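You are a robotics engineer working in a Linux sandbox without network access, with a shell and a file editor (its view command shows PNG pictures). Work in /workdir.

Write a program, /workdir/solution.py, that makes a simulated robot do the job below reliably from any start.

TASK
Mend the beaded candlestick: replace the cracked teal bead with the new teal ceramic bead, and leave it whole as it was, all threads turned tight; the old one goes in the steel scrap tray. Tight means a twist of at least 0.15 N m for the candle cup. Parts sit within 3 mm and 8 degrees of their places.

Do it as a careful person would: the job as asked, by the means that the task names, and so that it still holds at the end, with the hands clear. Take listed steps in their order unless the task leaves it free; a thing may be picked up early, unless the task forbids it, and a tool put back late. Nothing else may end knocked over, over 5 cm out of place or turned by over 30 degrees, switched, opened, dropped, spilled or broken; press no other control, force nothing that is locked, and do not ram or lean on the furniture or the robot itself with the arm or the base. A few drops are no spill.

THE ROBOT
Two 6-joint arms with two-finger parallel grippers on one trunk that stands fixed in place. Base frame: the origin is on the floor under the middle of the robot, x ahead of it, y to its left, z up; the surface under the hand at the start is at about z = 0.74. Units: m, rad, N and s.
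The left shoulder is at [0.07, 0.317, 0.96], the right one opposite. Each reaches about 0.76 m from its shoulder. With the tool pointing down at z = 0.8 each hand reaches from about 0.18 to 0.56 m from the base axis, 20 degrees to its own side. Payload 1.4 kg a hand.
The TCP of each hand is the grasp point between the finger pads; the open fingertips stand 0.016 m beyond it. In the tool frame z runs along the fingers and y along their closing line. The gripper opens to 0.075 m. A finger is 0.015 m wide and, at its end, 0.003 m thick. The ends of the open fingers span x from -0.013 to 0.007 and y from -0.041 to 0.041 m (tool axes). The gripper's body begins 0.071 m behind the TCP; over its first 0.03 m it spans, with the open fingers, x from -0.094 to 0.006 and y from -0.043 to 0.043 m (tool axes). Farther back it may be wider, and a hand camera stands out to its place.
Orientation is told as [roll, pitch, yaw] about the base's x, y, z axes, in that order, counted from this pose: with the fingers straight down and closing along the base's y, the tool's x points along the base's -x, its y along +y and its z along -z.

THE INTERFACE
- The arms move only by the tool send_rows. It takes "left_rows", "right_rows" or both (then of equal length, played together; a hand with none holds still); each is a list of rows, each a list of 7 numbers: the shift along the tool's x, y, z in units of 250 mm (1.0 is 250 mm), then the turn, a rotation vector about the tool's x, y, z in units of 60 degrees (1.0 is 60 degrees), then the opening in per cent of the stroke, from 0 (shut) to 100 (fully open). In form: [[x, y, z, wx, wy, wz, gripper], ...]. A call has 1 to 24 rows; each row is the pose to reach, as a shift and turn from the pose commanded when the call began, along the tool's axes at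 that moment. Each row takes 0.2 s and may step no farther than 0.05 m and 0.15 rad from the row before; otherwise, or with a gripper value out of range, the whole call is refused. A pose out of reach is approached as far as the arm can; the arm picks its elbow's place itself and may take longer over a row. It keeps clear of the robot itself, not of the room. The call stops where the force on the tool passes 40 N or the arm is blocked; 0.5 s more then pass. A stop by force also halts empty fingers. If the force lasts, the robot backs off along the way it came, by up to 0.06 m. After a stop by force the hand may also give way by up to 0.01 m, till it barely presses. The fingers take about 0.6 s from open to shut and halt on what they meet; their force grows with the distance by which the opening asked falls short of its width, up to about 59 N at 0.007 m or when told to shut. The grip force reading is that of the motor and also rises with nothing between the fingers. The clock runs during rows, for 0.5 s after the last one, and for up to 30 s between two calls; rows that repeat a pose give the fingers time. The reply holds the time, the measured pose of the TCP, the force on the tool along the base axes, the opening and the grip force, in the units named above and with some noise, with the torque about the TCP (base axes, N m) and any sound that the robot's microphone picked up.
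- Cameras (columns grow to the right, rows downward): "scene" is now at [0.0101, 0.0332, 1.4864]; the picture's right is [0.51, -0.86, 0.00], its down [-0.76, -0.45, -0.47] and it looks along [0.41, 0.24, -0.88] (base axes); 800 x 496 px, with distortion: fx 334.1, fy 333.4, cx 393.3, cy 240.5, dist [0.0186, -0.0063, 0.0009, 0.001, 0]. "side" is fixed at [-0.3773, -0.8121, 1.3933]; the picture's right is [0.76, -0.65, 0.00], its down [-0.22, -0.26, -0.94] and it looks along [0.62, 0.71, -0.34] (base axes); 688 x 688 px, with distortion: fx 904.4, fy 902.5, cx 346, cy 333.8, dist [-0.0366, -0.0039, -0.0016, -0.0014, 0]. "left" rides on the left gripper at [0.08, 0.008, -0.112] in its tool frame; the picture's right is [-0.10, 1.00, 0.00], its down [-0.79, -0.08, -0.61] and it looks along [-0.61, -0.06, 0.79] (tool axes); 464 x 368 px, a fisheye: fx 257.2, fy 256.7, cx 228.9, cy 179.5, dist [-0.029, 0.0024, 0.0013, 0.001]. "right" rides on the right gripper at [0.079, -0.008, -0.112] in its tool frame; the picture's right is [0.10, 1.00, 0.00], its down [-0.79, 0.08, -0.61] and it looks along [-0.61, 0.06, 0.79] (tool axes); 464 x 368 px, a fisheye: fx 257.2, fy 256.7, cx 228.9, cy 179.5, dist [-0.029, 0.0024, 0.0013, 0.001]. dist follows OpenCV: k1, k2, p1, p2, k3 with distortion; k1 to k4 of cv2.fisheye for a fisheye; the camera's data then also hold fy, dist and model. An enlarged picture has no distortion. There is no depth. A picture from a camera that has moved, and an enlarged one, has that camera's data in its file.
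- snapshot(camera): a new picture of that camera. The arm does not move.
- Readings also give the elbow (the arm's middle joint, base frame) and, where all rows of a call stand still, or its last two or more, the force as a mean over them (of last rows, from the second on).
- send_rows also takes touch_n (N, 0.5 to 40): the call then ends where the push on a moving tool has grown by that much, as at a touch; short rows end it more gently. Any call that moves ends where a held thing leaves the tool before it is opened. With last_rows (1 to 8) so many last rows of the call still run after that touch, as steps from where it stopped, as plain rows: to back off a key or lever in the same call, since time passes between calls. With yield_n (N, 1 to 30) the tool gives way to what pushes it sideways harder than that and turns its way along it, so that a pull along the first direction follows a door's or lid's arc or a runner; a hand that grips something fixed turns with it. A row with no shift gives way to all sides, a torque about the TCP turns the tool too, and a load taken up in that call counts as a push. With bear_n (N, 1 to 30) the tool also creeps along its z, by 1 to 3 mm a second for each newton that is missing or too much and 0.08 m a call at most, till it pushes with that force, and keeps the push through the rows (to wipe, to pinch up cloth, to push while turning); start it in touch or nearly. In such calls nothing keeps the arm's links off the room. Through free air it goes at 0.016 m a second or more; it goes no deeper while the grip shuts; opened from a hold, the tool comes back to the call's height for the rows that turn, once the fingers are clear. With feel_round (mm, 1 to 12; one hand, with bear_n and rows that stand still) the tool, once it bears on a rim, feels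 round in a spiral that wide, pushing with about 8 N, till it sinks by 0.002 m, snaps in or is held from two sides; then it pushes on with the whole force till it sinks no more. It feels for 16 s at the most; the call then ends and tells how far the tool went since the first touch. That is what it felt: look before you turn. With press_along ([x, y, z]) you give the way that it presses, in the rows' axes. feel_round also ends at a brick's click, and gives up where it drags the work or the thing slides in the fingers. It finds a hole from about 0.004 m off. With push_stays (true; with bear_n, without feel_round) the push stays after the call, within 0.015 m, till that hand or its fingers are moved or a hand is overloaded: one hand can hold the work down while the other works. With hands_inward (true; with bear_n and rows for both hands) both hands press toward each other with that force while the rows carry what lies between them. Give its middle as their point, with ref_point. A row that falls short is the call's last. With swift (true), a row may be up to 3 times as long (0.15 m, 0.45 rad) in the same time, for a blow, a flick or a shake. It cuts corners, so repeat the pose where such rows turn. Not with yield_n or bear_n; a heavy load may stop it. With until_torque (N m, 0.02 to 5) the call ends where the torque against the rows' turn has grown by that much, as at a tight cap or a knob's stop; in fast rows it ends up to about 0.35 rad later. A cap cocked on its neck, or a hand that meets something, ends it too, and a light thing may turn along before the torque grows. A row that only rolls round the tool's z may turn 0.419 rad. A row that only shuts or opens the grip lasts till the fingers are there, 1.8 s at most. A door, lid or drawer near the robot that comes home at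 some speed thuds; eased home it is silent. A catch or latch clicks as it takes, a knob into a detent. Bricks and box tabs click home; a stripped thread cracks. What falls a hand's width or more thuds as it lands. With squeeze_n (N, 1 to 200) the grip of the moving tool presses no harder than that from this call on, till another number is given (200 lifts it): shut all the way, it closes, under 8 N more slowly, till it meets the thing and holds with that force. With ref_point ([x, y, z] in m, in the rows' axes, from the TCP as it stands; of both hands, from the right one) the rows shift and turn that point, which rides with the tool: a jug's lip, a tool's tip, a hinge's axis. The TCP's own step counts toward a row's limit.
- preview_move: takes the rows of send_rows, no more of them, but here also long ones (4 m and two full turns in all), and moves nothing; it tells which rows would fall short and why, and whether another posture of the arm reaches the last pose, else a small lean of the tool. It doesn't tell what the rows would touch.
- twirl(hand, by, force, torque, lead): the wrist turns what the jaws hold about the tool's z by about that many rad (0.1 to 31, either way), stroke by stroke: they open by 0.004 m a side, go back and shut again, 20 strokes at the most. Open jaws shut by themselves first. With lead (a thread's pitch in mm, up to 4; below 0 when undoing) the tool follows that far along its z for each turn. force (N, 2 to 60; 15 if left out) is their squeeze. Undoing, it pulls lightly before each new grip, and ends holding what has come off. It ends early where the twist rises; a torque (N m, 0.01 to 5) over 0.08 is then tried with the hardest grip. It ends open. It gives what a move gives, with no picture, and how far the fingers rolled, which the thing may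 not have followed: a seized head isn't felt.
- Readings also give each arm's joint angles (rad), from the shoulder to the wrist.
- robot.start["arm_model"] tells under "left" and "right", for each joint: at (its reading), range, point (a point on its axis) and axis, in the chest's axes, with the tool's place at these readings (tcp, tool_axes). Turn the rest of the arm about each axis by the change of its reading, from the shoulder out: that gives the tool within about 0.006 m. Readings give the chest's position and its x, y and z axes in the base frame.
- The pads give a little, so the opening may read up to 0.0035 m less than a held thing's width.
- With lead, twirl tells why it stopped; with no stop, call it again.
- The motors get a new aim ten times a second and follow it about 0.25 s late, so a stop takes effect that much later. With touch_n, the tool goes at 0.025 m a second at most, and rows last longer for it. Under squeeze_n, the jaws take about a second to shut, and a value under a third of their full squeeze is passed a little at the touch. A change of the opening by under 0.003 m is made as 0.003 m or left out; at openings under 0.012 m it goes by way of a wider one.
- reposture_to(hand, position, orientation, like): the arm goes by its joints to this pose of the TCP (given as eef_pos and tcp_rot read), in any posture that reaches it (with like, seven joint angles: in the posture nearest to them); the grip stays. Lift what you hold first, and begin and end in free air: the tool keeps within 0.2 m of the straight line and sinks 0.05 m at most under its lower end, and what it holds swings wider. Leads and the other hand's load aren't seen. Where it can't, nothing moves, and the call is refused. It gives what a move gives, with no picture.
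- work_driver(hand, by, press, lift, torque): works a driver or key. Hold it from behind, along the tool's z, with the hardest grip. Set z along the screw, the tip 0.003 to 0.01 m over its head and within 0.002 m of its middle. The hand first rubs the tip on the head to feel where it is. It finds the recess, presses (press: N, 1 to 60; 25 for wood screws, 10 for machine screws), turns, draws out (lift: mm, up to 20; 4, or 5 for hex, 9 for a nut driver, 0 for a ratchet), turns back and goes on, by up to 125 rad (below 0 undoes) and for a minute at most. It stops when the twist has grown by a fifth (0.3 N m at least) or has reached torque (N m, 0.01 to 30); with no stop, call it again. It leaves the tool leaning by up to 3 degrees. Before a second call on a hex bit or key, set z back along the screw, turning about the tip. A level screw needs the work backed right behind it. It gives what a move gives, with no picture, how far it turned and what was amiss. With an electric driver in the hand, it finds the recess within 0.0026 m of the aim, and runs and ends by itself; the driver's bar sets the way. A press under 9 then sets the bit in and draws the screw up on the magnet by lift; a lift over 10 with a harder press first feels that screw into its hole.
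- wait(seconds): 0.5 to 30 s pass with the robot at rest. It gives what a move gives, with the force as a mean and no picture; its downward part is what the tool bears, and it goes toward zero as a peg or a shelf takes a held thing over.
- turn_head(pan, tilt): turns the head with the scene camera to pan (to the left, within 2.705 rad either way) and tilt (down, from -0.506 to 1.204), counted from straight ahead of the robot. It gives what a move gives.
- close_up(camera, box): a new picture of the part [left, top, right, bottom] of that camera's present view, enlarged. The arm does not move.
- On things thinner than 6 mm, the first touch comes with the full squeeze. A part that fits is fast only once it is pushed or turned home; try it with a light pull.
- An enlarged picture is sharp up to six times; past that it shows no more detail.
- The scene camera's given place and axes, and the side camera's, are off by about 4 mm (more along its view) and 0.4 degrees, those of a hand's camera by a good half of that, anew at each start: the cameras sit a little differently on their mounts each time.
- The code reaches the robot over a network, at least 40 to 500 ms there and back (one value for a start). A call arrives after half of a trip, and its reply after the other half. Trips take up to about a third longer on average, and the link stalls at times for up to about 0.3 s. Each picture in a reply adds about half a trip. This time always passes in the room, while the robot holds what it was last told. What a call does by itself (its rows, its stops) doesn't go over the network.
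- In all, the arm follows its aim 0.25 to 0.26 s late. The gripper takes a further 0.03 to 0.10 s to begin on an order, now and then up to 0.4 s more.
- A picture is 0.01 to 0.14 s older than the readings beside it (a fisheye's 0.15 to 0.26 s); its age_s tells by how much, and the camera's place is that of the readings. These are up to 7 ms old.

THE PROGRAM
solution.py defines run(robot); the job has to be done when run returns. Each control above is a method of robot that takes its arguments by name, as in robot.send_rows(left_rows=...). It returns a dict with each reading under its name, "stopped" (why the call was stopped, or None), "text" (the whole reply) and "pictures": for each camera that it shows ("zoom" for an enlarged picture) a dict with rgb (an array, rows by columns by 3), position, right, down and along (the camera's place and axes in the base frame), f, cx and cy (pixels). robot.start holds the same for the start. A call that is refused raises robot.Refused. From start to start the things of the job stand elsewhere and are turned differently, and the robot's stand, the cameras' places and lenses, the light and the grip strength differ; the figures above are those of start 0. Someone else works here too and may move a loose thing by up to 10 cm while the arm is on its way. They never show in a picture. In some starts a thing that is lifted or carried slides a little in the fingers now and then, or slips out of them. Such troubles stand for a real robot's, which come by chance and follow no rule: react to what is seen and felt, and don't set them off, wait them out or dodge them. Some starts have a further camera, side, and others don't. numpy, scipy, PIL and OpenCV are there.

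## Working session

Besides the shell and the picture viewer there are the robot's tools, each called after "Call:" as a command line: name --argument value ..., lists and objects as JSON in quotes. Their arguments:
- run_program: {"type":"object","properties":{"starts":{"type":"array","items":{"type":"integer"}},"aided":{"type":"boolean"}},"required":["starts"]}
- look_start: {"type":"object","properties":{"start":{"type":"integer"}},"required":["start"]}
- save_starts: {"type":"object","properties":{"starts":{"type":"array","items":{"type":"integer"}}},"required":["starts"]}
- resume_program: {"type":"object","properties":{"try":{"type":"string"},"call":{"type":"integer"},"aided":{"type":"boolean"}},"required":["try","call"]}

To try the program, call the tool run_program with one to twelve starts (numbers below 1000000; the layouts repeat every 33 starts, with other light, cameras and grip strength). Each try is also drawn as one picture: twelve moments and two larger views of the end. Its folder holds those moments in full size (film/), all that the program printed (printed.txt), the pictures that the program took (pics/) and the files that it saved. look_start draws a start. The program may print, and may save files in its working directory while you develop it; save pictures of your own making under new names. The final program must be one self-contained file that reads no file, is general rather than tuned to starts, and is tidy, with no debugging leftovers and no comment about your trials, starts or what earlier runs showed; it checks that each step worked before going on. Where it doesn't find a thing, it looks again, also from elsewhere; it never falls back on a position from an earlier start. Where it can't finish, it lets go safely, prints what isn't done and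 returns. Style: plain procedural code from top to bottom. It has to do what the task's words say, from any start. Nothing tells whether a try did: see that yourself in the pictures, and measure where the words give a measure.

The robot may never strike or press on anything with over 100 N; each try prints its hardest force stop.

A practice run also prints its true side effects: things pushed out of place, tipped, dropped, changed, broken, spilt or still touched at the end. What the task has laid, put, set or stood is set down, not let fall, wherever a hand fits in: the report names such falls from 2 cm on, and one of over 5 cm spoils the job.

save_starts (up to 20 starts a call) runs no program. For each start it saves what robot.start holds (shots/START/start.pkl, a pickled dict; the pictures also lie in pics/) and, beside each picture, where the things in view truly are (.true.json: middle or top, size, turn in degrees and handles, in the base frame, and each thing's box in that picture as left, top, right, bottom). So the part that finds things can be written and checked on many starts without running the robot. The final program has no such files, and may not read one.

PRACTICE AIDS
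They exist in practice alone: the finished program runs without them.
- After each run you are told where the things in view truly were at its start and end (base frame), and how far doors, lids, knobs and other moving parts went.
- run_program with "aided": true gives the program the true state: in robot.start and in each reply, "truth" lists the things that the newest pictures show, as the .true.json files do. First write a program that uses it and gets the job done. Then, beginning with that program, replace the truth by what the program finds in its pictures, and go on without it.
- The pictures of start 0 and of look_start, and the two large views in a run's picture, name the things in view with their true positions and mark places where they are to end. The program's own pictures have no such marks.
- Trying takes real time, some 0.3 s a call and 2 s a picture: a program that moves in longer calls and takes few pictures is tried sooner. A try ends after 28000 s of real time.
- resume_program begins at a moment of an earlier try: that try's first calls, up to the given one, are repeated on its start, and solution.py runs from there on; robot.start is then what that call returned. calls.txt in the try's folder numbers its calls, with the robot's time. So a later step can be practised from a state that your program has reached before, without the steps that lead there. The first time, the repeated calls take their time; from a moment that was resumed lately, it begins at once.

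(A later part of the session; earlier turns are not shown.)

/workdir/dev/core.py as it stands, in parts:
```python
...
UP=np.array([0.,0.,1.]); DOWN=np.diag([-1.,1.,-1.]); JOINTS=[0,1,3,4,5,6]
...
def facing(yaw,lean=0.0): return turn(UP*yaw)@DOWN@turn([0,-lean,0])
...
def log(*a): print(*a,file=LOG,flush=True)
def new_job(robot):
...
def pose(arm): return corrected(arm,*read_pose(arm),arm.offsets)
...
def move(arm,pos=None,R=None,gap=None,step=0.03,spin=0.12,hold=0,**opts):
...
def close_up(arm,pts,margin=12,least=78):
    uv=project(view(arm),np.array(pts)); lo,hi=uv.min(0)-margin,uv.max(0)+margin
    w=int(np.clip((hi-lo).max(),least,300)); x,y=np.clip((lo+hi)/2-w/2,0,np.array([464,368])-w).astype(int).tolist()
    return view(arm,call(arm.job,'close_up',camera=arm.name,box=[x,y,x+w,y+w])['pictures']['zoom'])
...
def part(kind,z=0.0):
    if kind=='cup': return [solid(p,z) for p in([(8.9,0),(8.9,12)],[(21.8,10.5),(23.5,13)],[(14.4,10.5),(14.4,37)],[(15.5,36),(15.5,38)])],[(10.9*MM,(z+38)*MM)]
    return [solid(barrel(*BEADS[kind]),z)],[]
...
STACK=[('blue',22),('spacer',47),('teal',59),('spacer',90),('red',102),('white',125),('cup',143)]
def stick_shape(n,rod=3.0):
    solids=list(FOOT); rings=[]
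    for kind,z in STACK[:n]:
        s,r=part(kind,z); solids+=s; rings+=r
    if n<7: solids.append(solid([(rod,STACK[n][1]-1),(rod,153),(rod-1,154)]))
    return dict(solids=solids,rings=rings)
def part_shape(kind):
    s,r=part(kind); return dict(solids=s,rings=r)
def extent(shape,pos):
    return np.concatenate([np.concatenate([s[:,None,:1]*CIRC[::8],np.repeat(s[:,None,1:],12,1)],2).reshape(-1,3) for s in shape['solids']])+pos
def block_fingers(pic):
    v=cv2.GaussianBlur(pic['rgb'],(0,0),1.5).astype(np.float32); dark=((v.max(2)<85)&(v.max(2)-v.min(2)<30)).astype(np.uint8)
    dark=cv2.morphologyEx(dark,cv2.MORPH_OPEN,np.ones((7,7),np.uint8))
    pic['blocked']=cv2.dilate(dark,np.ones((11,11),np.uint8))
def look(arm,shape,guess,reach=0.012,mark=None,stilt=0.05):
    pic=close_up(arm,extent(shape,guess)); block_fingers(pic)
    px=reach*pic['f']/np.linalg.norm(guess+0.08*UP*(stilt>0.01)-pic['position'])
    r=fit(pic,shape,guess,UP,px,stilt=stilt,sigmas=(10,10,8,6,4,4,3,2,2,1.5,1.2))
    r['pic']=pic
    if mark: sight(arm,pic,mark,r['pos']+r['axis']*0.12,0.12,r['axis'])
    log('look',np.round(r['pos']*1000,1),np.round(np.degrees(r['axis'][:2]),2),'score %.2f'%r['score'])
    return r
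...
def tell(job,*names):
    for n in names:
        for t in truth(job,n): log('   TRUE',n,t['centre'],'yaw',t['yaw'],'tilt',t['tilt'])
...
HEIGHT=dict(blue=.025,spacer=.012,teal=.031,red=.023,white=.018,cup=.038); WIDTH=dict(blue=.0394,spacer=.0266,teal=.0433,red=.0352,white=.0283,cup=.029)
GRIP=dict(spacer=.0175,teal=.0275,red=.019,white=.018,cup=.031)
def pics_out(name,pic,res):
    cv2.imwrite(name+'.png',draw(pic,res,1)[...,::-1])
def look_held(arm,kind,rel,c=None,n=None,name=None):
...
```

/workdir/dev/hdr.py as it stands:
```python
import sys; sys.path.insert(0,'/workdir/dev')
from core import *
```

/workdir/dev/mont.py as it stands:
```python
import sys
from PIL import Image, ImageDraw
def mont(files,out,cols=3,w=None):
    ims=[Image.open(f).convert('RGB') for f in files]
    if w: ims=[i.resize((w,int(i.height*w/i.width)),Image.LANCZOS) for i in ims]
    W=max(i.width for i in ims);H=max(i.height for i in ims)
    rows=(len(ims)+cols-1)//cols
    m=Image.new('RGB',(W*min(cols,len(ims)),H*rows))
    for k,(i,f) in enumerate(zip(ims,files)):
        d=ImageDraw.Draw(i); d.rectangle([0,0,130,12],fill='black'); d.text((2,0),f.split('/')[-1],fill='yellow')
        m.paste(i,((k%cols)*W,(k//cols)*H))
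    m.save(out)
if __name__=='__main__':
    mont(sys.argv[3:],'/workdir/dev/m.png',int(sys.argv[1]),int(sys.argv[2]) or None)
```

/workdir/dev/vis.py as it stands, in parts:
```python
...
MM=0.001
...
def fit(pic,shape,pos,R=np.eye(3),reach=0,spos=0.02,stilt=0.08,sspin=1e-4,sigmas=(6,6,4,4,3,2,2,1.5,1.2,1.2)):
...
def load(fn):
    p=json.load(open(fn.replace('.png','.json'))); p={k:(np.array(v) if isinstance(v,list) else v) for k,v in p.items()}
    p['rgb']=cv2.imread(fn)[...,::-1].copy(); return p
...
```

```bash
cd /workdir; R=$(ls -d runs/*|tail -1); cut -c1-150 $R/log.txt | sed 's/ T \[[^]]*\]//' ; ls $R/pics | grep png | tail -28 | tr '\n' ' '; ls $R
```

```text
  move l #1 t218.3 p [380.9 220.8 960.1] z [ 0.  -0.4] yaw -35.8 F [2.5 0.  0.3] gap 0.0284 25.2  
  move l #3 t220.9 p [300.6 419.9 946.5] z [0.2 0.1] yaw 26.1 F [2.  0.4 0.4] gap 0.0284 25.5  
  move l #4 t222.7 p [300.4 419.6 783.7] z [ 0.  -0.1] yaw 26.5 F [0.4 0.5 0.1] gap 0.0284 24.9  
  move l #5 t223.9 p [299.9 420.2 769.4] z [-0.  -0.1] yaw 26.5 F [-0.1  0.6 -0.2] gap 0.0284 25.3  
  move l #6 t224.8 p [299.2 419.7 769.3] z [-0.  -0.1] yaw 26.5 F [ 1.2  0.  -1.2] gap 0.0415 0.0  
  move l #7 t225.8 p [298.3 420.4 798.2] z [-0.1 -0.1] yaw 26.6 F [ 1.4 -0.2 -1.8] gap 0.0415 0.0  
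look [297.3 419.4 740.5] [ 0.07 -0.13] score 0.66
  move l #9 t227.8 p [301.9 419.8 939.8] z [-0.1 -0.1] yaw 26.5 F [-1.7 -0.1 -0.8] gap 0.0415 0.0  
  move l #10 t230.0 p [382.1 222.4 939.2] z [0.1 0.4] yaw -11.7 F [-4.8  0.9 -0.7] gap 0.0444 0.0  
look [380.8 219.7 739.3] [ 0.06 -0.15] score 0.70
  move l #12 t231.4 p [380.3 220.7 882.8] z [ 0.3 -0.1] yaw -12.4 F [-2.6  1.2  2.4] gap 0.0444 0.1  
  move l #13 t232.2 p [380.7 220.5 881.6] z [-0.1 -0.1] yaw -12.0 F [-1.1  0.4 -1.3] gap 0.0444 0.1  
  move l #14 t232.9 p [381.3 219.  883.1] z [-0.2  0.2] yaw -12.1 F [-1.8  1.  -0.8] gap 0.0444 0.0  
look [379.8 220.8 739.8] [ 0.02 -0.03] score 0.71
  move l #16 t234.1 p [379.5 220.5 881.5] z [-0.3  0.2] yaw -12.0 F [ 3.5 -0.4 -0.3] gap 0.0444 0.0  
  move l #17 t234.8 p [379.8 221.3 882.9] z [0.1 0.1] yaw -11.9 F [ 2.3 -0.9 -0.5] gap 0.0444 0.1  
  move l #19 t236.9 p [380.3 220.8 883.5] z [ 0.4 -0.2] yaw -12.1 F [ 2.4 -0.7  2.1] gap 0.0267 17.3  
  move l #20 t238.4 p [379.6 220.8 932.1] z [-0.2  0.1] yaw -12.1 F [-1.2  0.3 -1.8] gap 0.0267 16.9  
held white [-0.45 -0.1  19.79] [ 0.03 -0.01] 0.74
   stick [379.1 221.4 741.3] [ 0.02 -0.01] 0.71 held-stick [  0.73  -0.75 171.  ]
   TRUE candlestick foot [0.382, 0.223, 0.817] yaw -3.0 tilt 0
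  move l #22 t240.8 p [360.3 399.7 933.2] z [0.2 0.2] yaw 18.4 F [-4.4 -1.3 -1.9] gap 0.0267 17.8  
  move l #23 t242.5 p [359.4 399.1 771.5] z [-0.1 -0.2] yaw 18.5 F [-1.3  0.5  0.6] gap 0.0267 17.1  
  move l #24 t243.7 p [359.4 399.9 757. ] z [-0.1 -0.2] yaw 18.6 F [-0.6 -0.4  5.1] gap 0.0267 17.1  
  move l #25 t245.1 p [359.5 400.  757.3] z [-0.1 -0.2] yaw 18.7 F [-0.2 -0.6  1. ] gap 0.0397 0.1  
  move l #26 t246.0 p [360.  399.  796.4] z [0.  0.3] yaw 18.3 F [ 0.1  0.4 -2.6] gap 0.0397 0.0  
look [359.3 399.  743. ] [ 0. -0.] score 0.63
  move l #28 t247.9 p [360.8 402.  939.7] z [ 0.  -0.2] yaw 18.4 F [0.4 0.1 0.1] gap 0.0397 0.1  
  move l #29 t249.9 p [379.3 220.5 940.6] z [ 0.2 -0.3] yaw -11.9 F [-2.8  0.3 -0.1] gap 0.0508 0.0  
look [380.  219.6 739.5] [ 0.01 -0.03] score 0.70
  move l #31 t251.5 p [378.8 219.3 860.6] z [-0.  0.] yaw -12.1 F [ 0.7 -0.2  1.5] gap 0.0508 0.1  
  move l #32 t252.3 p [380.6 219.8 860.3] z [-0.  0.] yaw -12.0 F [-1.9  1.1 -0.1] gap 0.0508 0.0  
look [380.2 221.7 739.5] [ 0.01 -0.05] score 0.72
  move l #34 t253.4 p [380. 221. 860.] z [-0.2  0.1] yaw -12.0 F [-2.7  1.  -0.9] gap 0.0508 0.0  
  move l #36 t255.4 p [380.9 221.3 860.3] z [-0.1  0.2] yaw -12.4 F [ 2.9 -1.2 -0.2] gap 0.0339 17.4  
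  move l #37 t257.4 p [380.6 221.7 932.8] z [-0.3  0.3] yaw -12.1 F [-1.2  0.5 -2.1] gap 0.0339 17.5  
held red [-0.25 -0.01 17.83] [-0.04 -0.  ] 0.82
   stick [379.8 222.9 742. ] [ 0.02 -0.04] 0.71 held-stick [  0.82  -1.03 172.97]
   TRUE candlestick foot [0.382, 0.223, 0.817] yaw -3.0 tilt 0
  move l #39 t259.6 p [419.3 380.6 933.4] z [ 0.3 -0.2] yaw 12.5 F [-5.2 -1.7 -0.7] gap 0.0339 17.6  
  move l #40 t261.3 p [420.4 379.9 771.2] z [ 0.3 -0.2] yaw 12.4 F [-0.7 -0.2  0.9] gap 0.0339 17.6  
  move l #41 t262.5 p [419.9 379.2 758.1] z [-0.2 -0. ] yaw 12.8 F [-1.4  0.4 -0.1] gap 0.0339 17.4  
  move l #42 t263.4 p [420.2 379.4 758.2] z [-0.1 -0. ] yaw 12.8 F [ 0.1 -0.5  0.7] gap 0.0467 0.1  
  move l #43 t264.4 p [418.4 379.5 797.4] z [-0.4 -0.1] yaw 12.5 F [ 0.   0.4 -2. ] gap 0.0467 0.0  
look [419.6 379.3 742.8] [ 0. -0.] score 0.49
  move l #45 t266.2 p [419.9 380.1 939.6] z [0.2 0.1] yaw 12.5 F [-1.9 -1.1 -2.3] gap 0.0467 0.0  
  move l #46 t268.0 p [381.4 221.4 940.7] z [-0.2  0.1] yaw -12.1 F [ 5.2 -1.1  0.4] gap 0.0438 0.1  
look [379.1 219.6 740. ] [-0.05 -0.05] score 0.72
  move l #48 t269.8 p [379.8 219.6 848.7] z [-0.  -0.1] yaw -12.2 F [0.4 0.  1.9] gap 0.0438 0.0  
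  move l #49 t270.5 p [378.5 220.  846.9] z [-0.2  0.1] yaw -12.2 F [ 3.2 -0.3  0.4] gap 0.0438 0.0  
look [378.8 221.1 739.2] [ 0.02 -0.03] score 0.71
  move l #51 t271.6 p [378.2 220.8 846.1] z [0.  0.1] yaw -11.8 F [ 3.6 -1.7 -1.3] gap 0.0438 0.0  
  move l #53 t273.7 p [378.9 221.6 846.3] z [0.3 0.2] yaw -11.9 F [-3.7  1.2  0.3] gap 0.0252 16.9  
  move l #54 t275.9 p [378.6 221.2 930.9] z [-0.3  0.1] yaw -11.9 F [ 0.6  0.2 -1. ] gap 0.0252 16.2  
held spacer [-1.1   0.15 15.68] [-0.09  0.07] 0.75
   stick [379.4 221.7 741.1] [0.01 0.04] 0.71 held-stick [  0.14  -0.67 174.09]
   TRUE candlestick foot [0.382, 0.223, 0.817] yaw -3.0 tilt 0
  move l #56 t278.0 p [269.4 109.5 933. ] z [ 0.  -0.1] yaw -42.1 F [-2.9  2.  -0.2] gap 0.0252 16.0  
  move l #57 t279.7 p [271.2 109.5 769.3] z [ 0.3 -0.3] yaw -41.9 F [-0.4  0.3  1. ] gap 0.0252 16.3  
  move l #58 t280.9 p [269.9 109.7 756.5] z [-0.1  0.1] yaw -42.4 F [0.8 1.4 3.6] gap 0.0252 16.7  
  move l #59 t282.3 p [269.9 109.7 756.9] z [-0.1  0.1] yaw -42.4 F [1.3 0.3 0.7] gap 0.0383 0.1  
  move l #60 t283.2 p [269.7 110.1 797.1] z [-0.1  0.1] yaw -42.4 F [ 0.4 -0.2 -0.5] gap 0.0383 0.1  
look [270.3 109.4 743.8] [-0.  0.] score 0.67
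  move l #62 t285.0 p [269.9 110.7 940.1] z [-0.1  0.1] yaw -42.0 F [ 0.5  0.1 -2. ] gap 0.0383 0.0  
  move l #63 t286.8 p [379.3 221.1 940.7] z [ 0.2 -0. ] yaw -12.1 F [-4.7  1.1 -1.3] gap 0.0592 0.0  
look [381.5 223.7 739.2] [0.03 0.02] score 0.71
  move l #65 t288.5 p [381.3 222.6 828.9] z [ 0.2 -0. ] yaw -11.9 F [-1.2  0.4  7.7] gap 0.0592 0.0  
  move l #66 t289.3 p [380.9 223.2 828.2] z [ 0.  -0.3] yaw -11.9 F [ 1.1 -1.7 13.9] gap 0.0592 0.0  
  move l #67 t290.1 p [380.4 223.6 828. ] z [-0.4 -0.1] yaw -11.9 F [ 3.1 -0.9 19. ] gap 0.0592 0.0  
look [379.8 223.1 737.6] [-0.   -0.08] score 0.70
  move l #69 t291.1 p [378.7 223.1 826.4] z [-0.1 -0. ] yaw -12.1 F [ 3.7 -1.5 24.9] gap 0.0592 0.0  
  move l #70 t291.9 p [378.3 223.4 825.7] z [-0.5 -0. ] yaw -12.0 F [ 1.4 -0.8 27.2] gap 0.0592 0.0  
  move l #72 t297.8 p [376.9 220.3 826. ] z [-1.2 -2.1] yaw -12.6 F [ 0.9  3.8 28.6] gap 0.0435 16.4  
  move l #73 t300.4 p [381.6 221.6 926.4] z [1.1 1.7] yaw -11.7 F [ 0.3  0.3 -3.3] gap 0.0415 16.6  
held teal [ 0.49 -0.34 31.43] [-0.05 -0.  ] 0.73
   stick [380.8 222.9 741.5] [-0.03 -0.05] 0.67 held-stick [  0.89  -0.51 153.44]
   TRUE candlestick foot [0.381, 0.223, 0.817] yaw -2.0 tilt 0
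  move l #75 t302.3 p [360.5  81.9 941. ] z [0.8 0.7] yaw -36.0 F [-3.7  2.7 -2.1] gap 0.0415 16.7  
  move l #76 t304.1 p [359.1  78.9 779.7] z [0.2 0. ] yaw -36.4 F [ 1.1 -1.  -0.6] gap 0.0415 16.4  
  move l #77 t305.2 p [359.1  80.6 770.4] z [-0.3 -0.1] yaw -36.3 F [-3.1  1.2  8.4] gap 0.0415 17.3  
  move l #78 t307.4 p [359.9  80.  772.1] z [-0.2 -0.2] yaw -36.3 F [ 1.3 -1.1 -1.6] gap 0.0554 0.1  
  move l #79 t308.2 p [358.4  79.8 791.6] z [-0.6  0.3] yaw -36.5 F [-0.4  0.2 -1. ] gap 0.0554 0.0  
look [359.8  79.1 744. ] [-0. -0.] score 0.58
  move l #81 t310.0 p [360.9  82.1 940.2] z [-0.  -0.1] yaw -36.4 F [-0.1 -0.8 -1.8] gap 0.0554 0.0  
  move l #82 t311.5 p [378.8 222.5 938.4] z [0.2 0.1] yaw -12.0 F [-1.7  0.7 -0.2] gap 0.0554 0.0  
look [380.2 225.5 740.3] [-0.02 -0.  ] score 0.74
161_zoom.png 163_zoom.png 169_zoom.png 173_zoom.png 177_zoom.png 180_zoom.png 183_zoom.png 190_zoom.png 193_zoom.png 196_zoom.png 198_zoom.png 202_zoom.png 208_zoom.png 212_zoom.png 215_zoom.png 217_zoom.png 220_zoom.png 227_zoom.png 230_zoom.png 234_zoom.png 237_zoom.png 241_zoom.png 247_zoom.png 250_zoom.png 251_zoom.png calls.txt
film
film.png
h_red.png
h_spacer.png
h_teal.png
h_white.png
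l_red.png
l_rod.png
l_spacer.png
l_teal.png
l_white.png
log.txt
p_cup.png
p_red.png
p_spacer.png
p_teal.png
p_white.png
pics
printed.txt
solution.py
```

```bash
cd /workdir; R=$(ls -d runs/*|tail -1); python3 dev/mont.py 4 420 $R/pics/{161,177,196,215,234,251}_zoom.png $R/l_rod.png $R/h_teal.png
```

```text
(no output)
```

View /workdir/dev/m.png

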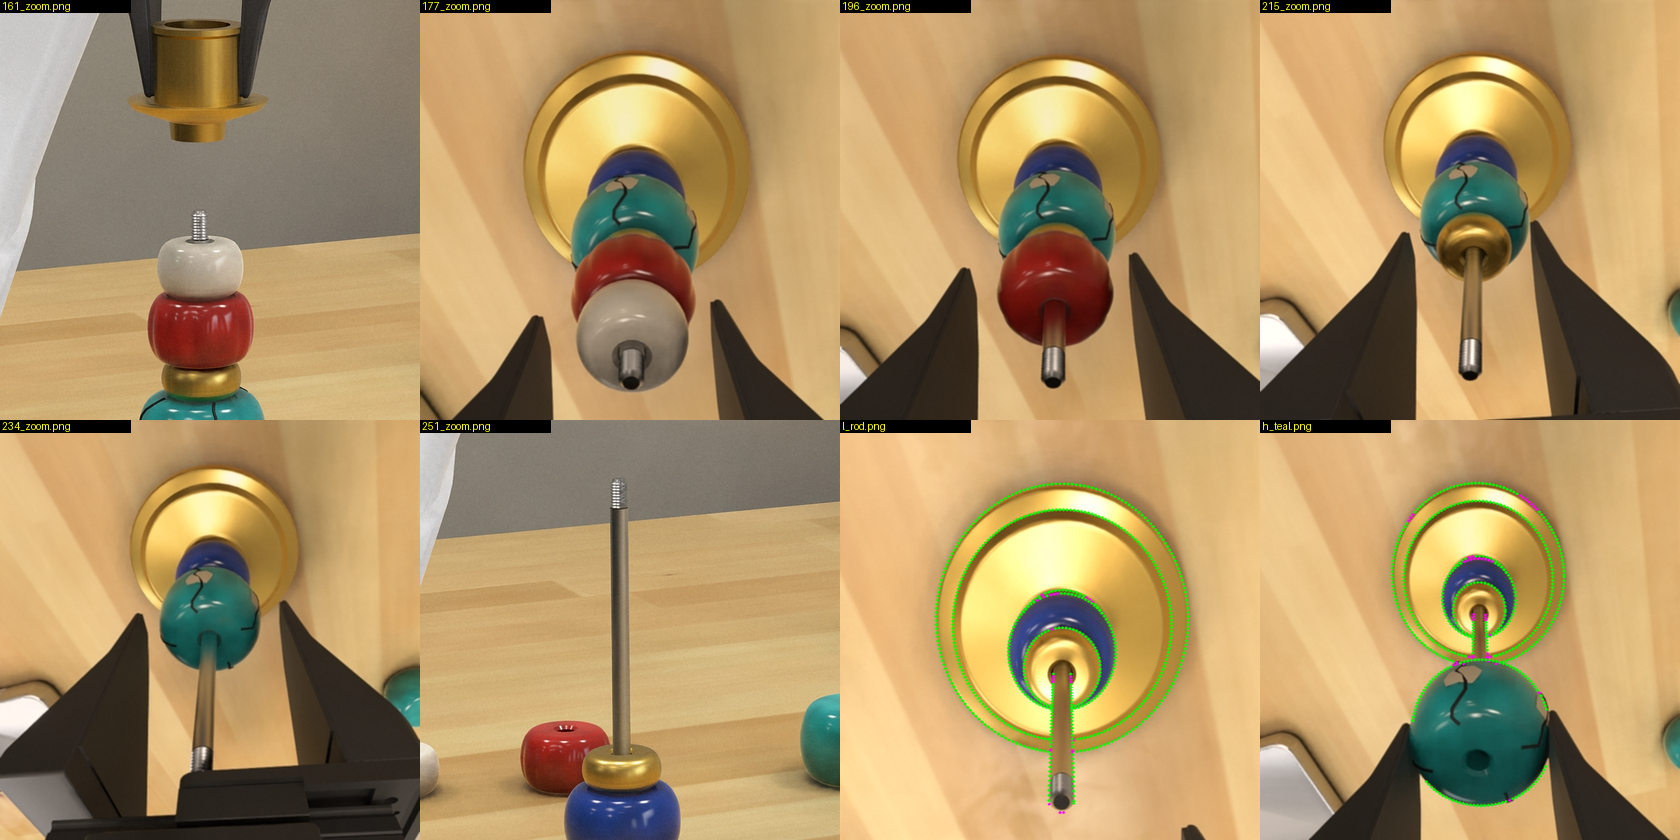

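```bash
cd /workdir; R=$(ls -d runs/*|tail -1); python3 dev/mont.py 3 520 $R/pics/{163,180,237}_zoom.png
```

```text
(no output)
```

View /workdir/dev/m.png

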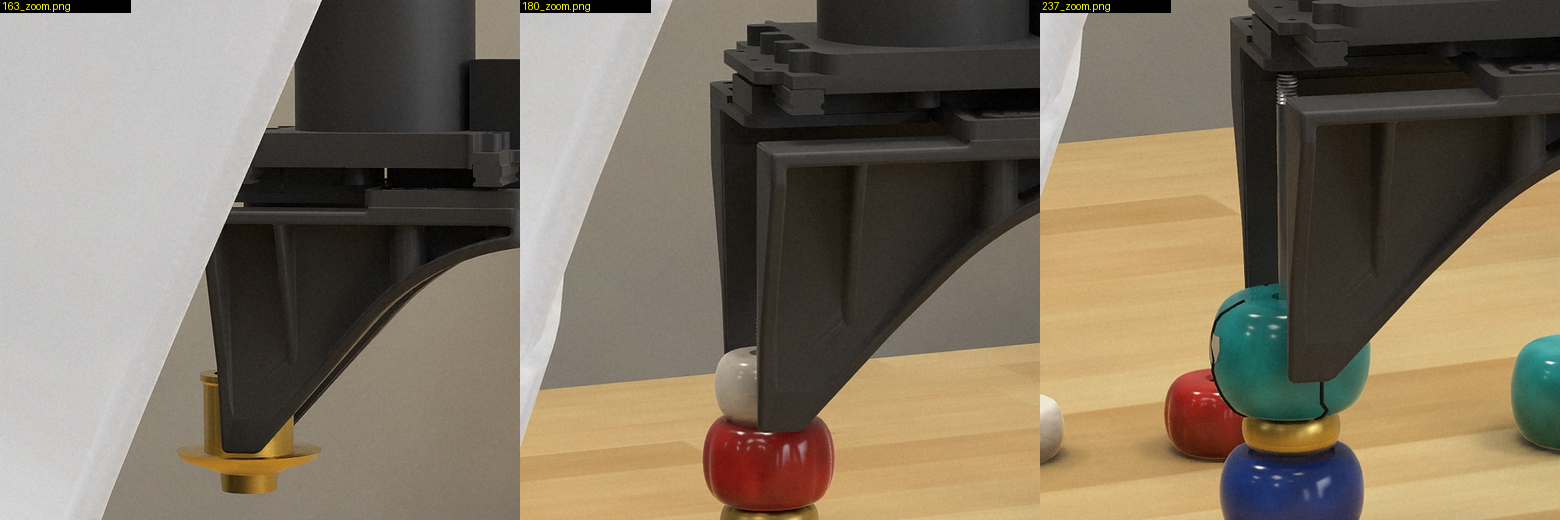

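```bash
cd /workdir/dev; sed -i 's/teal=.0275/teal=.031/; s/def stick_shape(n,rod=3.0)/def stick_shape(n,rod=2.5)/' core.py
cat >> core.py <<'EOF'
def pick(arm,kind,s,R,squeeze=20):
    move(arm,s+UP*0.09,R,gap=min(0.075,WIDTH[kind]+0.02))
    for hgt in(GRIP[kind]+0.004,GRIP[kind]):
        pic=close_up(arm,extent(part_shape(kind),s),30); block_fingers(pic)
        r=fit(pic,part_shape(kind),np.r_[s[:2],arm.job.table],UP,0.012*pic['f']/0.2,spos=(0.01,0.01,0.0005),stilt=0.003); s=r['pos']
        log('pick look',np.round(s*1000,1),'%.2f'%r['score'])
        move(arm,s+UP*hgt,R)
    move(arm,gap=0,squeeze_n=squeeze); p,Q=pose(arm)
    return Q.T@(s-p)
def align(arm,kind,rel,c,n,R,off=np.zeros(3),tol=0.0006,clear=0.159):
    for k in range(4):
        b,a=look_held(arm,kind,rel,c,n,'a_%s%d'%(kind,arm.job.calls)); c=a['pos']
        d=a['pos']+a['axis']*clear+off-b['pos']
        if np.linalg.norm(d[:2])<tol and abs(d[2])<0.002: break
        move(arm,pose(arm)[0]+d,R)
    return c,b['pos']
EOF
cat > e9.py <<'EOF'
def run(robot):
    job=new_job(robot); arm=job.arms['left']
    arm.offsets,arm.mount,c,az,job.table=pickle.load(open('/workdir/dev/cal2.pkl','rb')); arm.grip=80
    c=np.array([.380,.2235,job.table]); T=job.table
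    spots=dict(cup=(.299,.419),white=(.359,.399),red=(.42,.379),spacer=(.27,.11),teal=(.529,.339))
    for n,kind in((2,'teal'),(3,'spacer'),(4,'red'),(5,'white')):
        z=STACK[n][1]*MM; s=np.r_[spots[kind],T]; R=facing(np.arctan2(s[1]-.3,s[0]-.06)-(0.7 if kind=='teal' else 0))
        move(arm,s+UP*0.2,R)
        rel=pick(arm,kind,s,R); log('rel',rel*1000)
        move(arm,s+UP*0.2,R); R=facing(az)
        move(arm,c+UP*(0.162+rel[2]),R)
        for off in ((0.002,0.003,0) if kind in('teal','spacer') else (0,)):
            c,b=align(arm,kind,rel,c,n,R,np.array([0,off,0]))
            p,_=pose(arm); move(arm,p-UP*0.013,R,step=0.004); log('OFF',off,'went %.1f'%((p-pose(arm)[0])[2]*1000))
            b,a=look_held(arm,kind,rel,c,n); tell(job,'candlestick foot')
            if off: move(arm,p,R)
        c=a['pos']; p,_=pose(arm)
        move(arm,np.r_[p[:2],max(T+z+rel[2]+0.001,T+0.093)],R,step=0.012)
        move(arm,gap=WIDTH[kind]+0.012)
        move(arm,c+UP*0.2,R)
        r=look(arm,stick_shape(n+1),c,stilt=0.003); pics_out('l_'+kind,r['pic'],r); c=r['pos']
    kind='cup'; s=np.r_[spots[kind],T]; R=facing(np.arctan2(s[1]-.3,s[0]-.06))
    move(arm,s+UP*0.2,R); rel=pick(arm,kind,s,R,30); log('rel',rel*1000)
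    move(arm,s+UP*0.2,R); R=facing(az+1.5); move(arm,c+UP*(0.162+rel[2]),R)
    c,b=align(arm,kind,rel,c,6,R)
    pickle.dump((c,rel),open('/workdir/dev/st3.pkl','wb'))
EOF
cat hdr.py e9.py > ../solution.py; tail -1 ../runs/011_start1/calls.txt
```

```text
213 311.9 s close_up
```

Call:
resume_program --try "011_start1" --call 213 --aided true

```text
start 1: the program ran to its end; ended at 437 s after 153 calls; force stops 0; side effects: w stick cup is still touched; picture: runs/012_start1/film.png
truly, at the start (base frame, m): candlestick foot middle [0.382, 0.231, 0.817], turned -13.0 degrees; blue ceramic bead middle [0.382, 0.231, 0.774], turned -13.0 degrees; brass spacer middle [0.382, 0.231, 0.793], turned -13.0 degrees; teal ceramic bead middle [0.53, 0.34, 0.755], turned -110.0 degrees; brass spacer middle [0.382, 0.231, 0.836], turned -13.0 degrees; red melon bead middle [0.382, 0.231, 0.853], turned -13.0 degrees; white ceramic bead middle [0.382, 0.231, 0.874], turned -13.0 degrees; candle cup middle [0.382, 0.231, 0.902], turned -13.0 degrees; cracked teal bead middle [0.382, 0.231, 0.814], turned -13.0 degrees; w scrap tray top [0.49, 0.0, 0.744], turned -90.0 degrees; steel scrap tray middle [0.49, 0.0, 0.75], turned -90.0 degrees
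truly, at the end (base frame, m): candlestick foot middle [0.381, 0.223, 0.817], turned -2.0 degrees; blue ceramic bead middle [0.381, 0.223, 0.774], turned -2.0 degrees; brass spacer middle [0.381, 0.223, 0.793], turned -2.0 degrees; teal ceramic bead middle [0.381, 0.223, 0.814], turned -87.0 degrees; brass spacer middle [0.381, 0.223, 0.836], turned 3.0 degrees; red melon bead middle [0.382, 0.224, 0.853], turned -1.0 degrees; white ceramic bead middle [0.382, 0.224, 0.874], turned -1.0 degrees; candle cup middle [0.381, 0.222, 0.917], turned -179.0 degrees; cracked teal bead middle [0.363, 0.083, 0.755], turned -25.0 degrees; w scrap tray top [0.49, 0.0, 0.744], turned -90.0 degrees; steel scrap tray middle [0.49, 0.0, 0.75], turned -90.0 degrees; leaflet middle [0.759, 0.291, 0.873], turned -73.0 degrees
```

```bash
cd /workdir; R=$(ls -d runs/*|tail -1); cut -c1-150 $R/log.txt | sed 's/ T \[[^]]*\]//; s/ z \[[^]]*\]//; s/  move l//; s/candlestick//' | awk '/rel|OFF|stick|held|pick/ || prev ~ /OFF/ {print} /OFF/{print "     >", prev} {prev=$0}' | cut -c1-110
```

```text
pick look [527.3 342.  739.5] 0.37
pick look [526.3 343.1 739.6] 0.33
rel [ 0.0975  0.3693 29.9107]
held teal [-4.76 -0.03 28.69] [ 0.09 -0.05] 0.83
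   stick [376.2 219.7 740.7] [-0.01 -0.  ] 0.70 held-stick [  5.43   3.39 163.64]
held teal [-4.72 -0.02 28.65] [ 0.1  -0.04] 0.83
   stick [378.5 220.9 739. ] [-0.01 -0.01] 0.69 held-stick [ -2.25   0.7  160.76]
held teal [-4.7  -0.13 28.69] [ 0.09 -0.05] 0.83
   stick [379.5 222.1 739.5] [-0.01 -0.01] 0.71 held-stick [ -1.55   0.61 159.15]
held teal [-4.54 -0.11 28.65] [ 0.09 -0.03] 0.82
   stick [380.2 222.2 739.9] [-0.02 -0.  ] 0.69 held-stick [ -0.44   1.56 158.17]
OFF 0.002 went 12.2
     >  #18 t328.6 p [375.7 224.  916.3] yaw -12.0 F [-0.2 -0.5  0.1] gap 0.0409 18.1  
held teal [-4.76  0.03 28.67] [ 0.09 -0.04] 0.83
   stick [379.7 222.2 739.4] [-0.   -0.01] 0.71 held-stick [  0.39   0.71 148.19]
held teal [-4.71 -0.08 28.68] [ 0.08 -0.05] 0.83
   stick [379.8 222.5 742. ] [-0.01 -0.01] 0.69 held-stick [  1.19   1.59 156.06]
held teal [-4.65 -0.18 28.66] [ 0.09 -0.04] 0.82
   stick [379.6 222.9 740.1] [-0.01 -0.01] 0.69 held-stick [  0.65   3.06 160.67]
held teal [-4.64 -0.17 28.68] [ 0.08 -0.04] 0.82
   stick [379.1 222.4 739.6] [-0.01 -0.01] 0.69 held-stick [ -0.5    4.02 160.2 ]
held teal [-4.69 -0.02 28.65] [ 0.09 -0.04] 0.83
   stick [379.5 222.2 740. ] [-0.01 -0.  ] 0.70 held-stick [ -0.54   3.48 159.64]
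OFF 0.003 went 7.1
     >  #29 t334.8 p [375.5 225.9 920.1] yaw -12.2 F [ 3.4 -0.2 16.7] gap 0.0409 18.1  
held teal [-4.55 -0.1  28.63] [ 0.09 -0.03] 0.82
   stick [379.  221.  738.1] [ 0.   -0.01] 0.70 held-stick [  1.16   3.89 153.46]
held teal [-4.67 -0.14 28.63] [ 0.08 -0.04] 0.83
   stick [378.5 222.1 739.7] [ 0.01 -0.02] 0.70 held-stick [  1.39   3.9  153.8 ]
held teal [-4.71 -0.06 28.6 ] [ 0.09 -0.04] 0.82
   stick [378.8 220.  740.8] [-0. -0.] 0.69 held-stick [  0.4    2.78 156.8 ]
held teal [-4.74 -0.15 28.62] [ 0.09 -0.05] 0.84
   stick [379.  220.9 739.9] [-0.01 -0.03] 0.70 held-stick [ -0.41  -0.69 159.19]
held teal [-4.69 -0.13 28.62] [ 0.09 -0.04] 0.83
   stick [379.6 221.7 739.5] [-0.02 -0.01] 0.69 held-stick [ -0.35  -1.02 159.19]
OFF 0 went 12.4
     >  #40 t341.2 p [374.6 222.8 915.5] yaw -12.3 F [ 0.7 -0.4  0.8] gap 0.0409 18.4  
held teal [-4.58 -0.06 28.61] [ 0.08 -0.05] 0.83
   stick [380.  222.1 739.4] [-0.01 -0.01] 0.71 held-stick [ -0.78  -0.47 147.45]
pick look [272.  109.4 739.6] 0.64
pick look [271.3 110.2 739.2] 0.74
rel [-0.5423 -0.3827 17.5014]
held spacer [-0.8   0.2  15.52] [-0.15  0.08] 0.74
   stick [382.1 224.  739. ] [-0.05 -0.03] 0.61 held-stick [ -2.68  -1.87 169.88]
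held spacer [-1.    0.15 15.61] [-0.12  0.1 ] 0.77
   stick [379.  223.3 736.7] [-0.1  0. ] 0.67 held-stick [  2.25   2.   161.58]
held spacer [-1.03  0.13 15.66] [-0.11  0.1 ] 0.75
   stick [380.5 221.4 739.4] [-0.03 -0.  ] 0.59 held-stick [ -1.55   3.55 155.26]
held spacer [-0.97  0.16 15.61] [-0.13  0.09] 0.75
   stick [379.7 221.2 740.6] [-0.03  0.01] 0.61 held-stick [  0.8    2.54 158.24]
OFF 0.002 went 11.4
     >  #63 t363.4 p [378.4 223.1 903.5] yaw -11.8 F [-0.8  0.2  1. ] gap 0.0252 17.4  
held spacer [-0.96  0.19 15.59] [-0.12  0.1 ] 0.74
   stick [379.8 221.7 738.8] [-0.03  0.02] 0.61 held-stick [ -0.39   1.16 149.07]
held spacer [-1.01  0.13 15.61] [-0.13  0.08] 0.76
   stick [380.  222.5 741.3] [-0.05 -0.07] 0.61 held-stick [  0.69   0.54 156.38]
held spacer [-0.94  0.14 15.53] [-0.13  0.09] 0.73
   stick [379.2 223.2 740.1] [-0.03  0.02] 0.61 held-stick [  0.97   2.19 159.71]
held spacer [-0.99  0.13 15.58] [-0.12  0.1 ] 0.75
   stick [379.  222.6 740.1] [-0.03  0.01] 0.60 held-stick [  0.25   3.63 159.62]
held spacer [-0.94  0.16 15.52] [-0.14  0.1 ] 0.75
   stick [379.6 222.5 739.2] [-0.04  0.  ] 0.61 held-stick [ -0.2    3.76 160.24]
OFF 0.003 went 8.1
     >  #74 t369.9 p [377.3 226.  905.7] yaw -12.4 F [ 0.8 -0.6  9.9] gap 0.0252 17.2  
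held spacer [-2.28  0.11 15.  ] [-0.05  0.03] 0.58
   stick [379.6 222.  737.8] [-0.05  0.01] 0.63 held-stick [  0.07   3.52 152.84]
held spacer [-2.58  0.06 15.25] [-0.03  0.03] 0.56
   stick [380.3 221.1 740. ] [-0.02  0.02] 0.59 held-stick [  1.13   3.61 153.89]
held spacer [-2.48  0.07 15.1 ] [-0.05  0.03] 0.58
   stick [379.6 220.2 740.5] [-0.04  0.01] 0.61 held-stick [  1.19   0.72 157.6 ]
held spacer [-2.58  0.03 15.27] [-0.02  0.02] 0.56
   stick [379.1 221.1 739.6] [-0.03  0.02] 0.62 held-stick [  0.7   -1.17 159.48]
held spacer [-2.58  0.04 15.35] [-0.03  0.02] 0.53
   stick [379.5 221.5 739.6] [-0.03  0.03] 0.61 held-stick [ -0.94  -0.87 159.86]
OFF 0 went 12.4
     >  #85 t376.2 p [376.7 222.3 902.1] yaw -12.4 F [-0.4  0.1  0.6] gap 0.0249 16.8  
held spacer [-2.63  0.05 15.44] [-0.01  0.  ] 0.51
   stick [380.  221.9 739.1] [-0.03  0.03] 0.60 held-stick [ -0.66  -0.18 147.5 ]
pick look [419.7 379.8 739.5] 0.42
pick look [419.1 378.5 739.5] 0.31
rel [ 0.1764 -0.3214 18.5127]
held red [-1.52  0.02 18.28] [0.03 0.  ] 0.81
   stick [378.3 218.9 739.5] [-0.04 -0.07] 0.64 held-stick [  2.99   2.89 167.16]
held red [-1.48  0.   18.28] [ 0.02 -0.01] 0.81
   stick [379.3 220.6 738.1] [-0.08 -0.05] 0.60 held-stick [ -1.97  -1.45 160.24]
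held red [-1.46 -0.   18.27] [ 0.02 -0.01] 0.80
   stick [379.7 222.1 739.4] [-0.03 -0.03] 0.64 held-stick [ -0.15  -2.5  158.41]
held red [-1.49  0.02 18.27] [ 0.02 -0.  ] 0.80
   stick [380.5 222.4 739.8] [-0.09  0.01] 0.63 held-stick [ -1.14   0.12 157.66]
OFF 0 went 12.9
     >  #108 t397.2 p [378.4 222.2 904.5] yaw -11.9 F [-3.2  0.5 -0.7] gap 0.0336 16.5  
held red [-1.62  0.05 18.34] [ 0.04 -0.  ] 0.81
   stick [378.8 221.7 738.4] [-0.02 -0.07] 0.65 held-stick [  1.08   0.36 147.68]
pick look [357.5 400.5 739.6] 0.43
pick look [356.7 399.  739.5] 0.38
rel [-0.7801 -0.2107 17.3615]
held white [-3.17 -0.14 18.21] [ 0.11 -0.03] 0.68
   stick [379.7 219.6 738.9] [0.03 0.03] 0.60 held-stick [  4.09   1.7  165.46]
held white [-2.99 -0.09 17.97] [ 0.09 -0.02] 0.69
   stick [379.1 220.7 739. ] [-0.    0.06] 0.61 held-stick [  0.52  -1.91 159.01]
held white [-3.15 -0.03 18.19] [ 0.11 -0.03] 0.77
   stick [379.7 222.2 739.5] [-0.03  0.04] 0.61 held-stick [ -1.21  -1.24 158.61]
held white [-3.08 -0.05 18.16] [ 0.11 -0.02] 0.75
   stick [380.6 223.3 739.4] [0.   0.05] 0.62 held-stick [ -0.79  -1.22 159.17]
OFF 0 went 12.3
     >  #131 t417.6 p [377.1 223.7 904.4] yaw -12.2 F [-4.3  1.2 -0.8] gap 0.0270 15.5  
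held white [-3.1   0.06 18.12] [ 0.11 -0.01] 0.81
   stick [379.5 222.2 739. ] [-0.01 -0.  ] 0.62 held-stick [  0.68   0.75 147.26]
pick look [297.3 417.8 739.5] 0.29
pick look [296.7 418.  739.5] 0.23
rel [-0.0743 -0.2942 29.9501]
held cup [-1.98  0.01 30.55] [-0.1  -0.07] 0.66
   stick [381.4 219.1 738.6] [-0.03 -0.  ] 0.61 held-stick [ -3.58   3.88 169.1 ]
held cup [-1.93 -0.03 30.51] [-0.01 -0.09] 0.67
   stick [380.6 220.1 737. ] [-0.04 -0.02] 0.60 held-stick [  0.58  -0.37 161.42]
held cup [-1.99 -0.14 30.55] [ 0.34 -0.21] 0.68
   stick [380.2 220.2 738.3] [-0.04 -0.01] 0.60 held-stick [  0.62  -0.43 157.42]
held cup [-1.95 -0.11 30.54] [ 0.2  -0.28] 0.68
   stick [380.  220.1 738.7] [-0.03 -0.01] 0.60 held-stick [  0.64  -0.34 157.44]
```

```bash
cd /workdir; R=$(ls -d runs/*|tail -1); grep -n close_up $R/calls.txt | awk -F: '$1>213{printf "%s ", $1}' | cut -c1-400; echo; ls $R/pics | grep png | awk -F_ '$1>251{printf "%s ", $1}'; cat $R/pics/$(ls $R/pics | grep json | tail -1)
```

```text
216 218 223 225 227 229 232 234 236 238 240 243 245 247 249 251 254 258 261 263 268 270 272 274 277 279 281 283 285 288 290 292 294 296 299 303 306 308 313 315 317 319 322 326 329 331 336 338 340 342 345 349 352 354 359 361 363 365 

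253 257 259 264 266 268 270 273 275 278 280 282 285 287 289 291 293 296 300 304 306 311 313 315 317 320 322 324 326 328 332 334 336 338 340 343 347 350 352 358 360 362 364 367 371 374 376 382 384 386 388 391 395 398 400 406 408 410 412 {"position": [0.3518, 0.143, 1.0379], "right": [-0.9272, 0.3747, 0.0002], "down": [0.2951, 0.7298, 0.6167], "along": [0.2308, 0.5718, -0.7872], "f": 519.7, "cx": 246.8, "cy": 387.8, "age_s": 0.23}
```

```bash
cd /workdir; R=$(ls -d runs/*|tail -1); python3 dev/mont.py 5 330 $R/pics/{257,259,264,304,306,350,352,374,376,400}_zoom.png; grep -h -o '"age_s": [0-9.]*' $R/pics/3*.json | sort | uniq -c
```

```text
      1 "age_s": 0.227
      2 "age_s": 0.229
      1 "age_s": 0.23
      1 "age_s": 0.232
      1 "age_s": 0.233
      1 "age_s": 0.234
      2 "age_s": 0.235
      1 "age_s": 0.236
      1 "age_s": 0.237
      1 "age_s": 0.238
      1 "age_s": 0.24
      2 "age_s": 0.241
      1 "age_s": 0.242
      1 "age_s": 0.246
      1 "age_s": 0.248
      3 "age_s": 0.251
      2 "age_s": 0.252
      4 "age_s": 0.253
      1 "age_s": 0.254
      1 "age_s": 0.255
      1 "age_s": 0.256
      2 "age_s": 0.258
      2 "age_s": 0.259
      2 "age_s": 0.26
```

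View /workdir/dev/m.png

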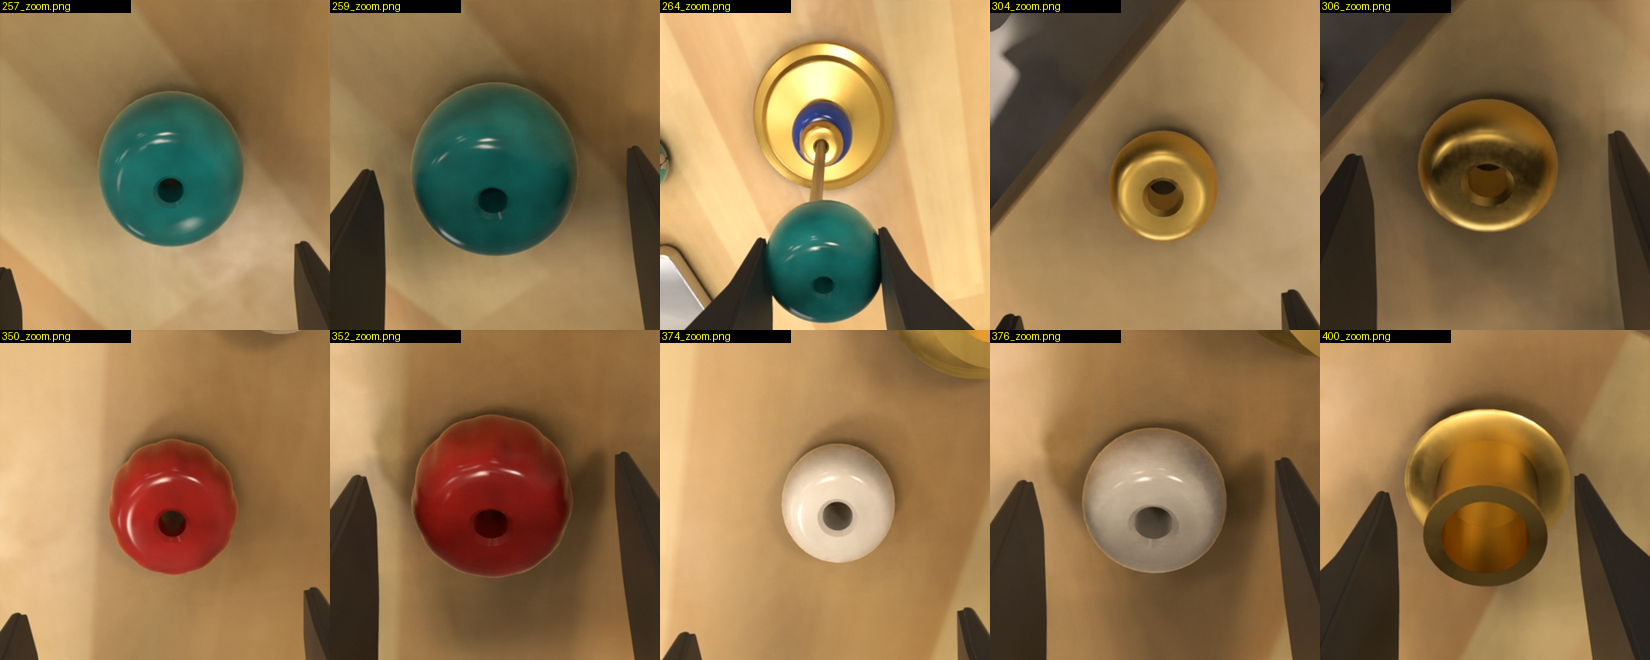

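```bash
cd /workdir/dev; cat > e10.py <<'EOF'
import time
def run(robot):
    job=new_job(robot); arm=job.arms['left']
    arm.offsets,arm.mount,c,az,job.table=pickle.load(open('/workdir/dev/cal2.pkl','rb')); arm.grip=0
    c,rel=pickle.load(open('/workdir/dev/st3.pkl','rb')); R=facing(az+1.5); p0,_=pose(arm); p0=p0+UP*0.006
    T=stick_shape(6); T['hiders']=part('cup',163)[0]
    for d in((0,0,0.03),(0,0,0),(.005,0,0),(0,0,0),(0,.003,0),(0,0.002,0),(0.001,0.002,0),(0,0,0),(0,0,0)):
        move(arm,p0+d,R); log('   err',np.round((pose(arm)[0]-p0-d)*1000,1))
        pics=[]
        for k in range(2):
            pics.append((close_up(arm,extent(T,c)),pose(arm)[0]))
            time.sleep(0.4)
        for pic,p in pics:
            block_fingers(pic); a=fit(pic,T,c,UP,0.005*pic['f']/0.25,stilt=0.03)
            log('      hand',np.round((p-p0-d)*1000,1),'rodtop',np.round((a['pos']+a['axis']*.154)*1000,1),np.round(np.degrees(a['axis'][:2]),2),'%.2f'%a['score'])
EOF
cat hdr.py e10.py > ../solution.py; tail -1 ../runs/012_start1/calls.txt
```

```text
366 436.5 s send_rows
```

Call:
resume_program --try "012_start1" --call 366

```text
start 1: the program ran to its end; ended at 455 s after 27 calls; force stops 0; side effects: w stick cup is still touched; picture: runs/013_start1/film.png
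truly, at the start (base frame, m): candlestick foot middle [0.382, 0.231, 0.817], turned -13.0 degrees; blue ceramic bead middle [0.382, 0.231, 0.774], turned -13.0 degrees; brass spacer middle [0.382, 0.231, 0.793], turned -13.0 degrees; teal ceramic bead middle [0.53, 0.34, 0.755], turned -110.0 degrees; brass spacer middle [0.382, 0.231, 0.836], turned -13.0 degrees; red melon bead middle [0.382, 0.231, 0.853], turned -13.0 degrees; white ceramic bead middle [0.382, 0.231, 0.874], turned -13.0 degrees; candle cup middle [0.382, 0.231, 0.902], turned -13.0 degrees; cracked teal bead middle [0.382, 0.231, 0.814], turned -13.0 degrees; w scrap tray top [0.49, 0.0, 0.744], turned -90.0 degrees; steel scrap tray middle [0.49, 0.0, 0.75], turned -90.0 degrees
truly, at the end (base frame, m): candlestick foot middle [0.381, 0.223, 0.817], turned -2.0 degrees; blue ceramic bead middle [0.381, 0.223, 0.774], turned -2.0 degrees; brass spacer middle [0.381, 0.223, 0.793], turned -2.0 degrees; teal ceramic bead middle [0.381, 0.223, 0.814], turned -87.0 degrees; brass spacer middle [0.381, 0.223, 0.836], turned 3.0 degrees; red melon bead middle [0.382, 0.224, 0.853], turned -1.0 degrees; white ceramic bead middle [0.382, 0.224, 0.874], turned -1.0 degrees; candle cup middle [0.381, 0.222, 0.923], turned -179.0 degrees; cracked teal bead middle [0.363, 0.083, 0.755], turned -25.0 degrees; w scrap tray top [0.49, 0.0, 0.744], turned -90.0 degrees; steel scrap tray middle [0.49, 0.0, 0.75], turned -90.0 degrees; leaflet middle [0.759, 0.291, 0.873], turned -73.0 degrees
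```

```bash
cd /workdir; R=$(ls -d runs/*|tail -1); grep -v move $R/log.txt
```

```text
   err [-1.3  0.7 -0.1]
      hand [-1.3  0.7 -0.1] rodtop [378.6 221.4 896.3] [-0.4   0.04] 0.58
      hand [-1.3  0.7 -0.1] rodtop [380.3 222.2 892.6] [0.24 0.39] 0.58
   err [ 0.7 -0.7  1. ]
      hand [ 0.7 -0.7  1. ] rodtop [381.4 220.9 889.8] [0.17 0.42] 0.56
      hand [ 0.7 -0.7  1. ] rodtop [380.7 221.1 893.5] [0.24 0.42] 0.55
   err [-0.4  0.7  0. ]
      hand [-0.4  0.7  0. ] rodtop [379.9 221.4 893.3] [-0.39  0.06] 0.57
      hand [-0.4  0.7  0. ] rodtop [379.5 221.1 893.2] [-0.24 -0.  ] 0.56
   err [-0.  -0.5 -0.8]
      hand [-0.  -0.5 -0.8] rodtop [378.1 219.8 893.5] [-0.4  -0.04] 0.57
      hand [-0.  -0.5 -0.8] rodtop [379.1 219.7 893.6] [-0.44 -0.01] 0.56
   err [ 0.2 -0.3 -0.3]
      hand [ 0.2 -0.3 -0.3] rodtop [379.5 222.3 893.5] [-0.4  -0.01] 0.57
      hand [ 0.2 -0.3 -0.3] rodtop [379.4 221.4 893.5] [-0.39 -0.02] 0.57
   err [ 0.5 -0.1  0.8]
      hand [ 0.5 -0.1  0.8] rodtop [379.2 220.3 894.1] [-0.49 -0.11] 0.57
      hand [ 0.5 -0.1  0.8] rodtop [379.4 220.3 893.8] [-0.39 -0.12] 0.56
   err [-0.2  0.1  0.5]
      hand [-0.2  0.1  0.5] rodtop [380.6 221.1 893.7] [0.1  0.06] 0.54
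      hand [-0.2  0.1  0.5] rodtop [379.4 220.6 893.7] [-0.4  -0.14] 0.57
   err [ 0.2  1.6 -0.3]
      hand [ 0.2  1.6 -0.3] rodtop [379.  220.1 893.2] [-0.37  0.  ] 0.57
      hand [ 0.2  1.6 -0.3] rodtop [379.  220.1 893.2] [-0.38 -0.  ] 0.57
   err [-0.3 -0.8 -0.5]
      hand [-0.3 -0.8 -0.5] rodtop [378.5 219.6 893.2] [-0.42 -0.  ] 0.57
      hand [-0.3 -0.8 -0.5] rodtop [378.6 220.2 893. ] [-0.39  0.  ] 0.58
```

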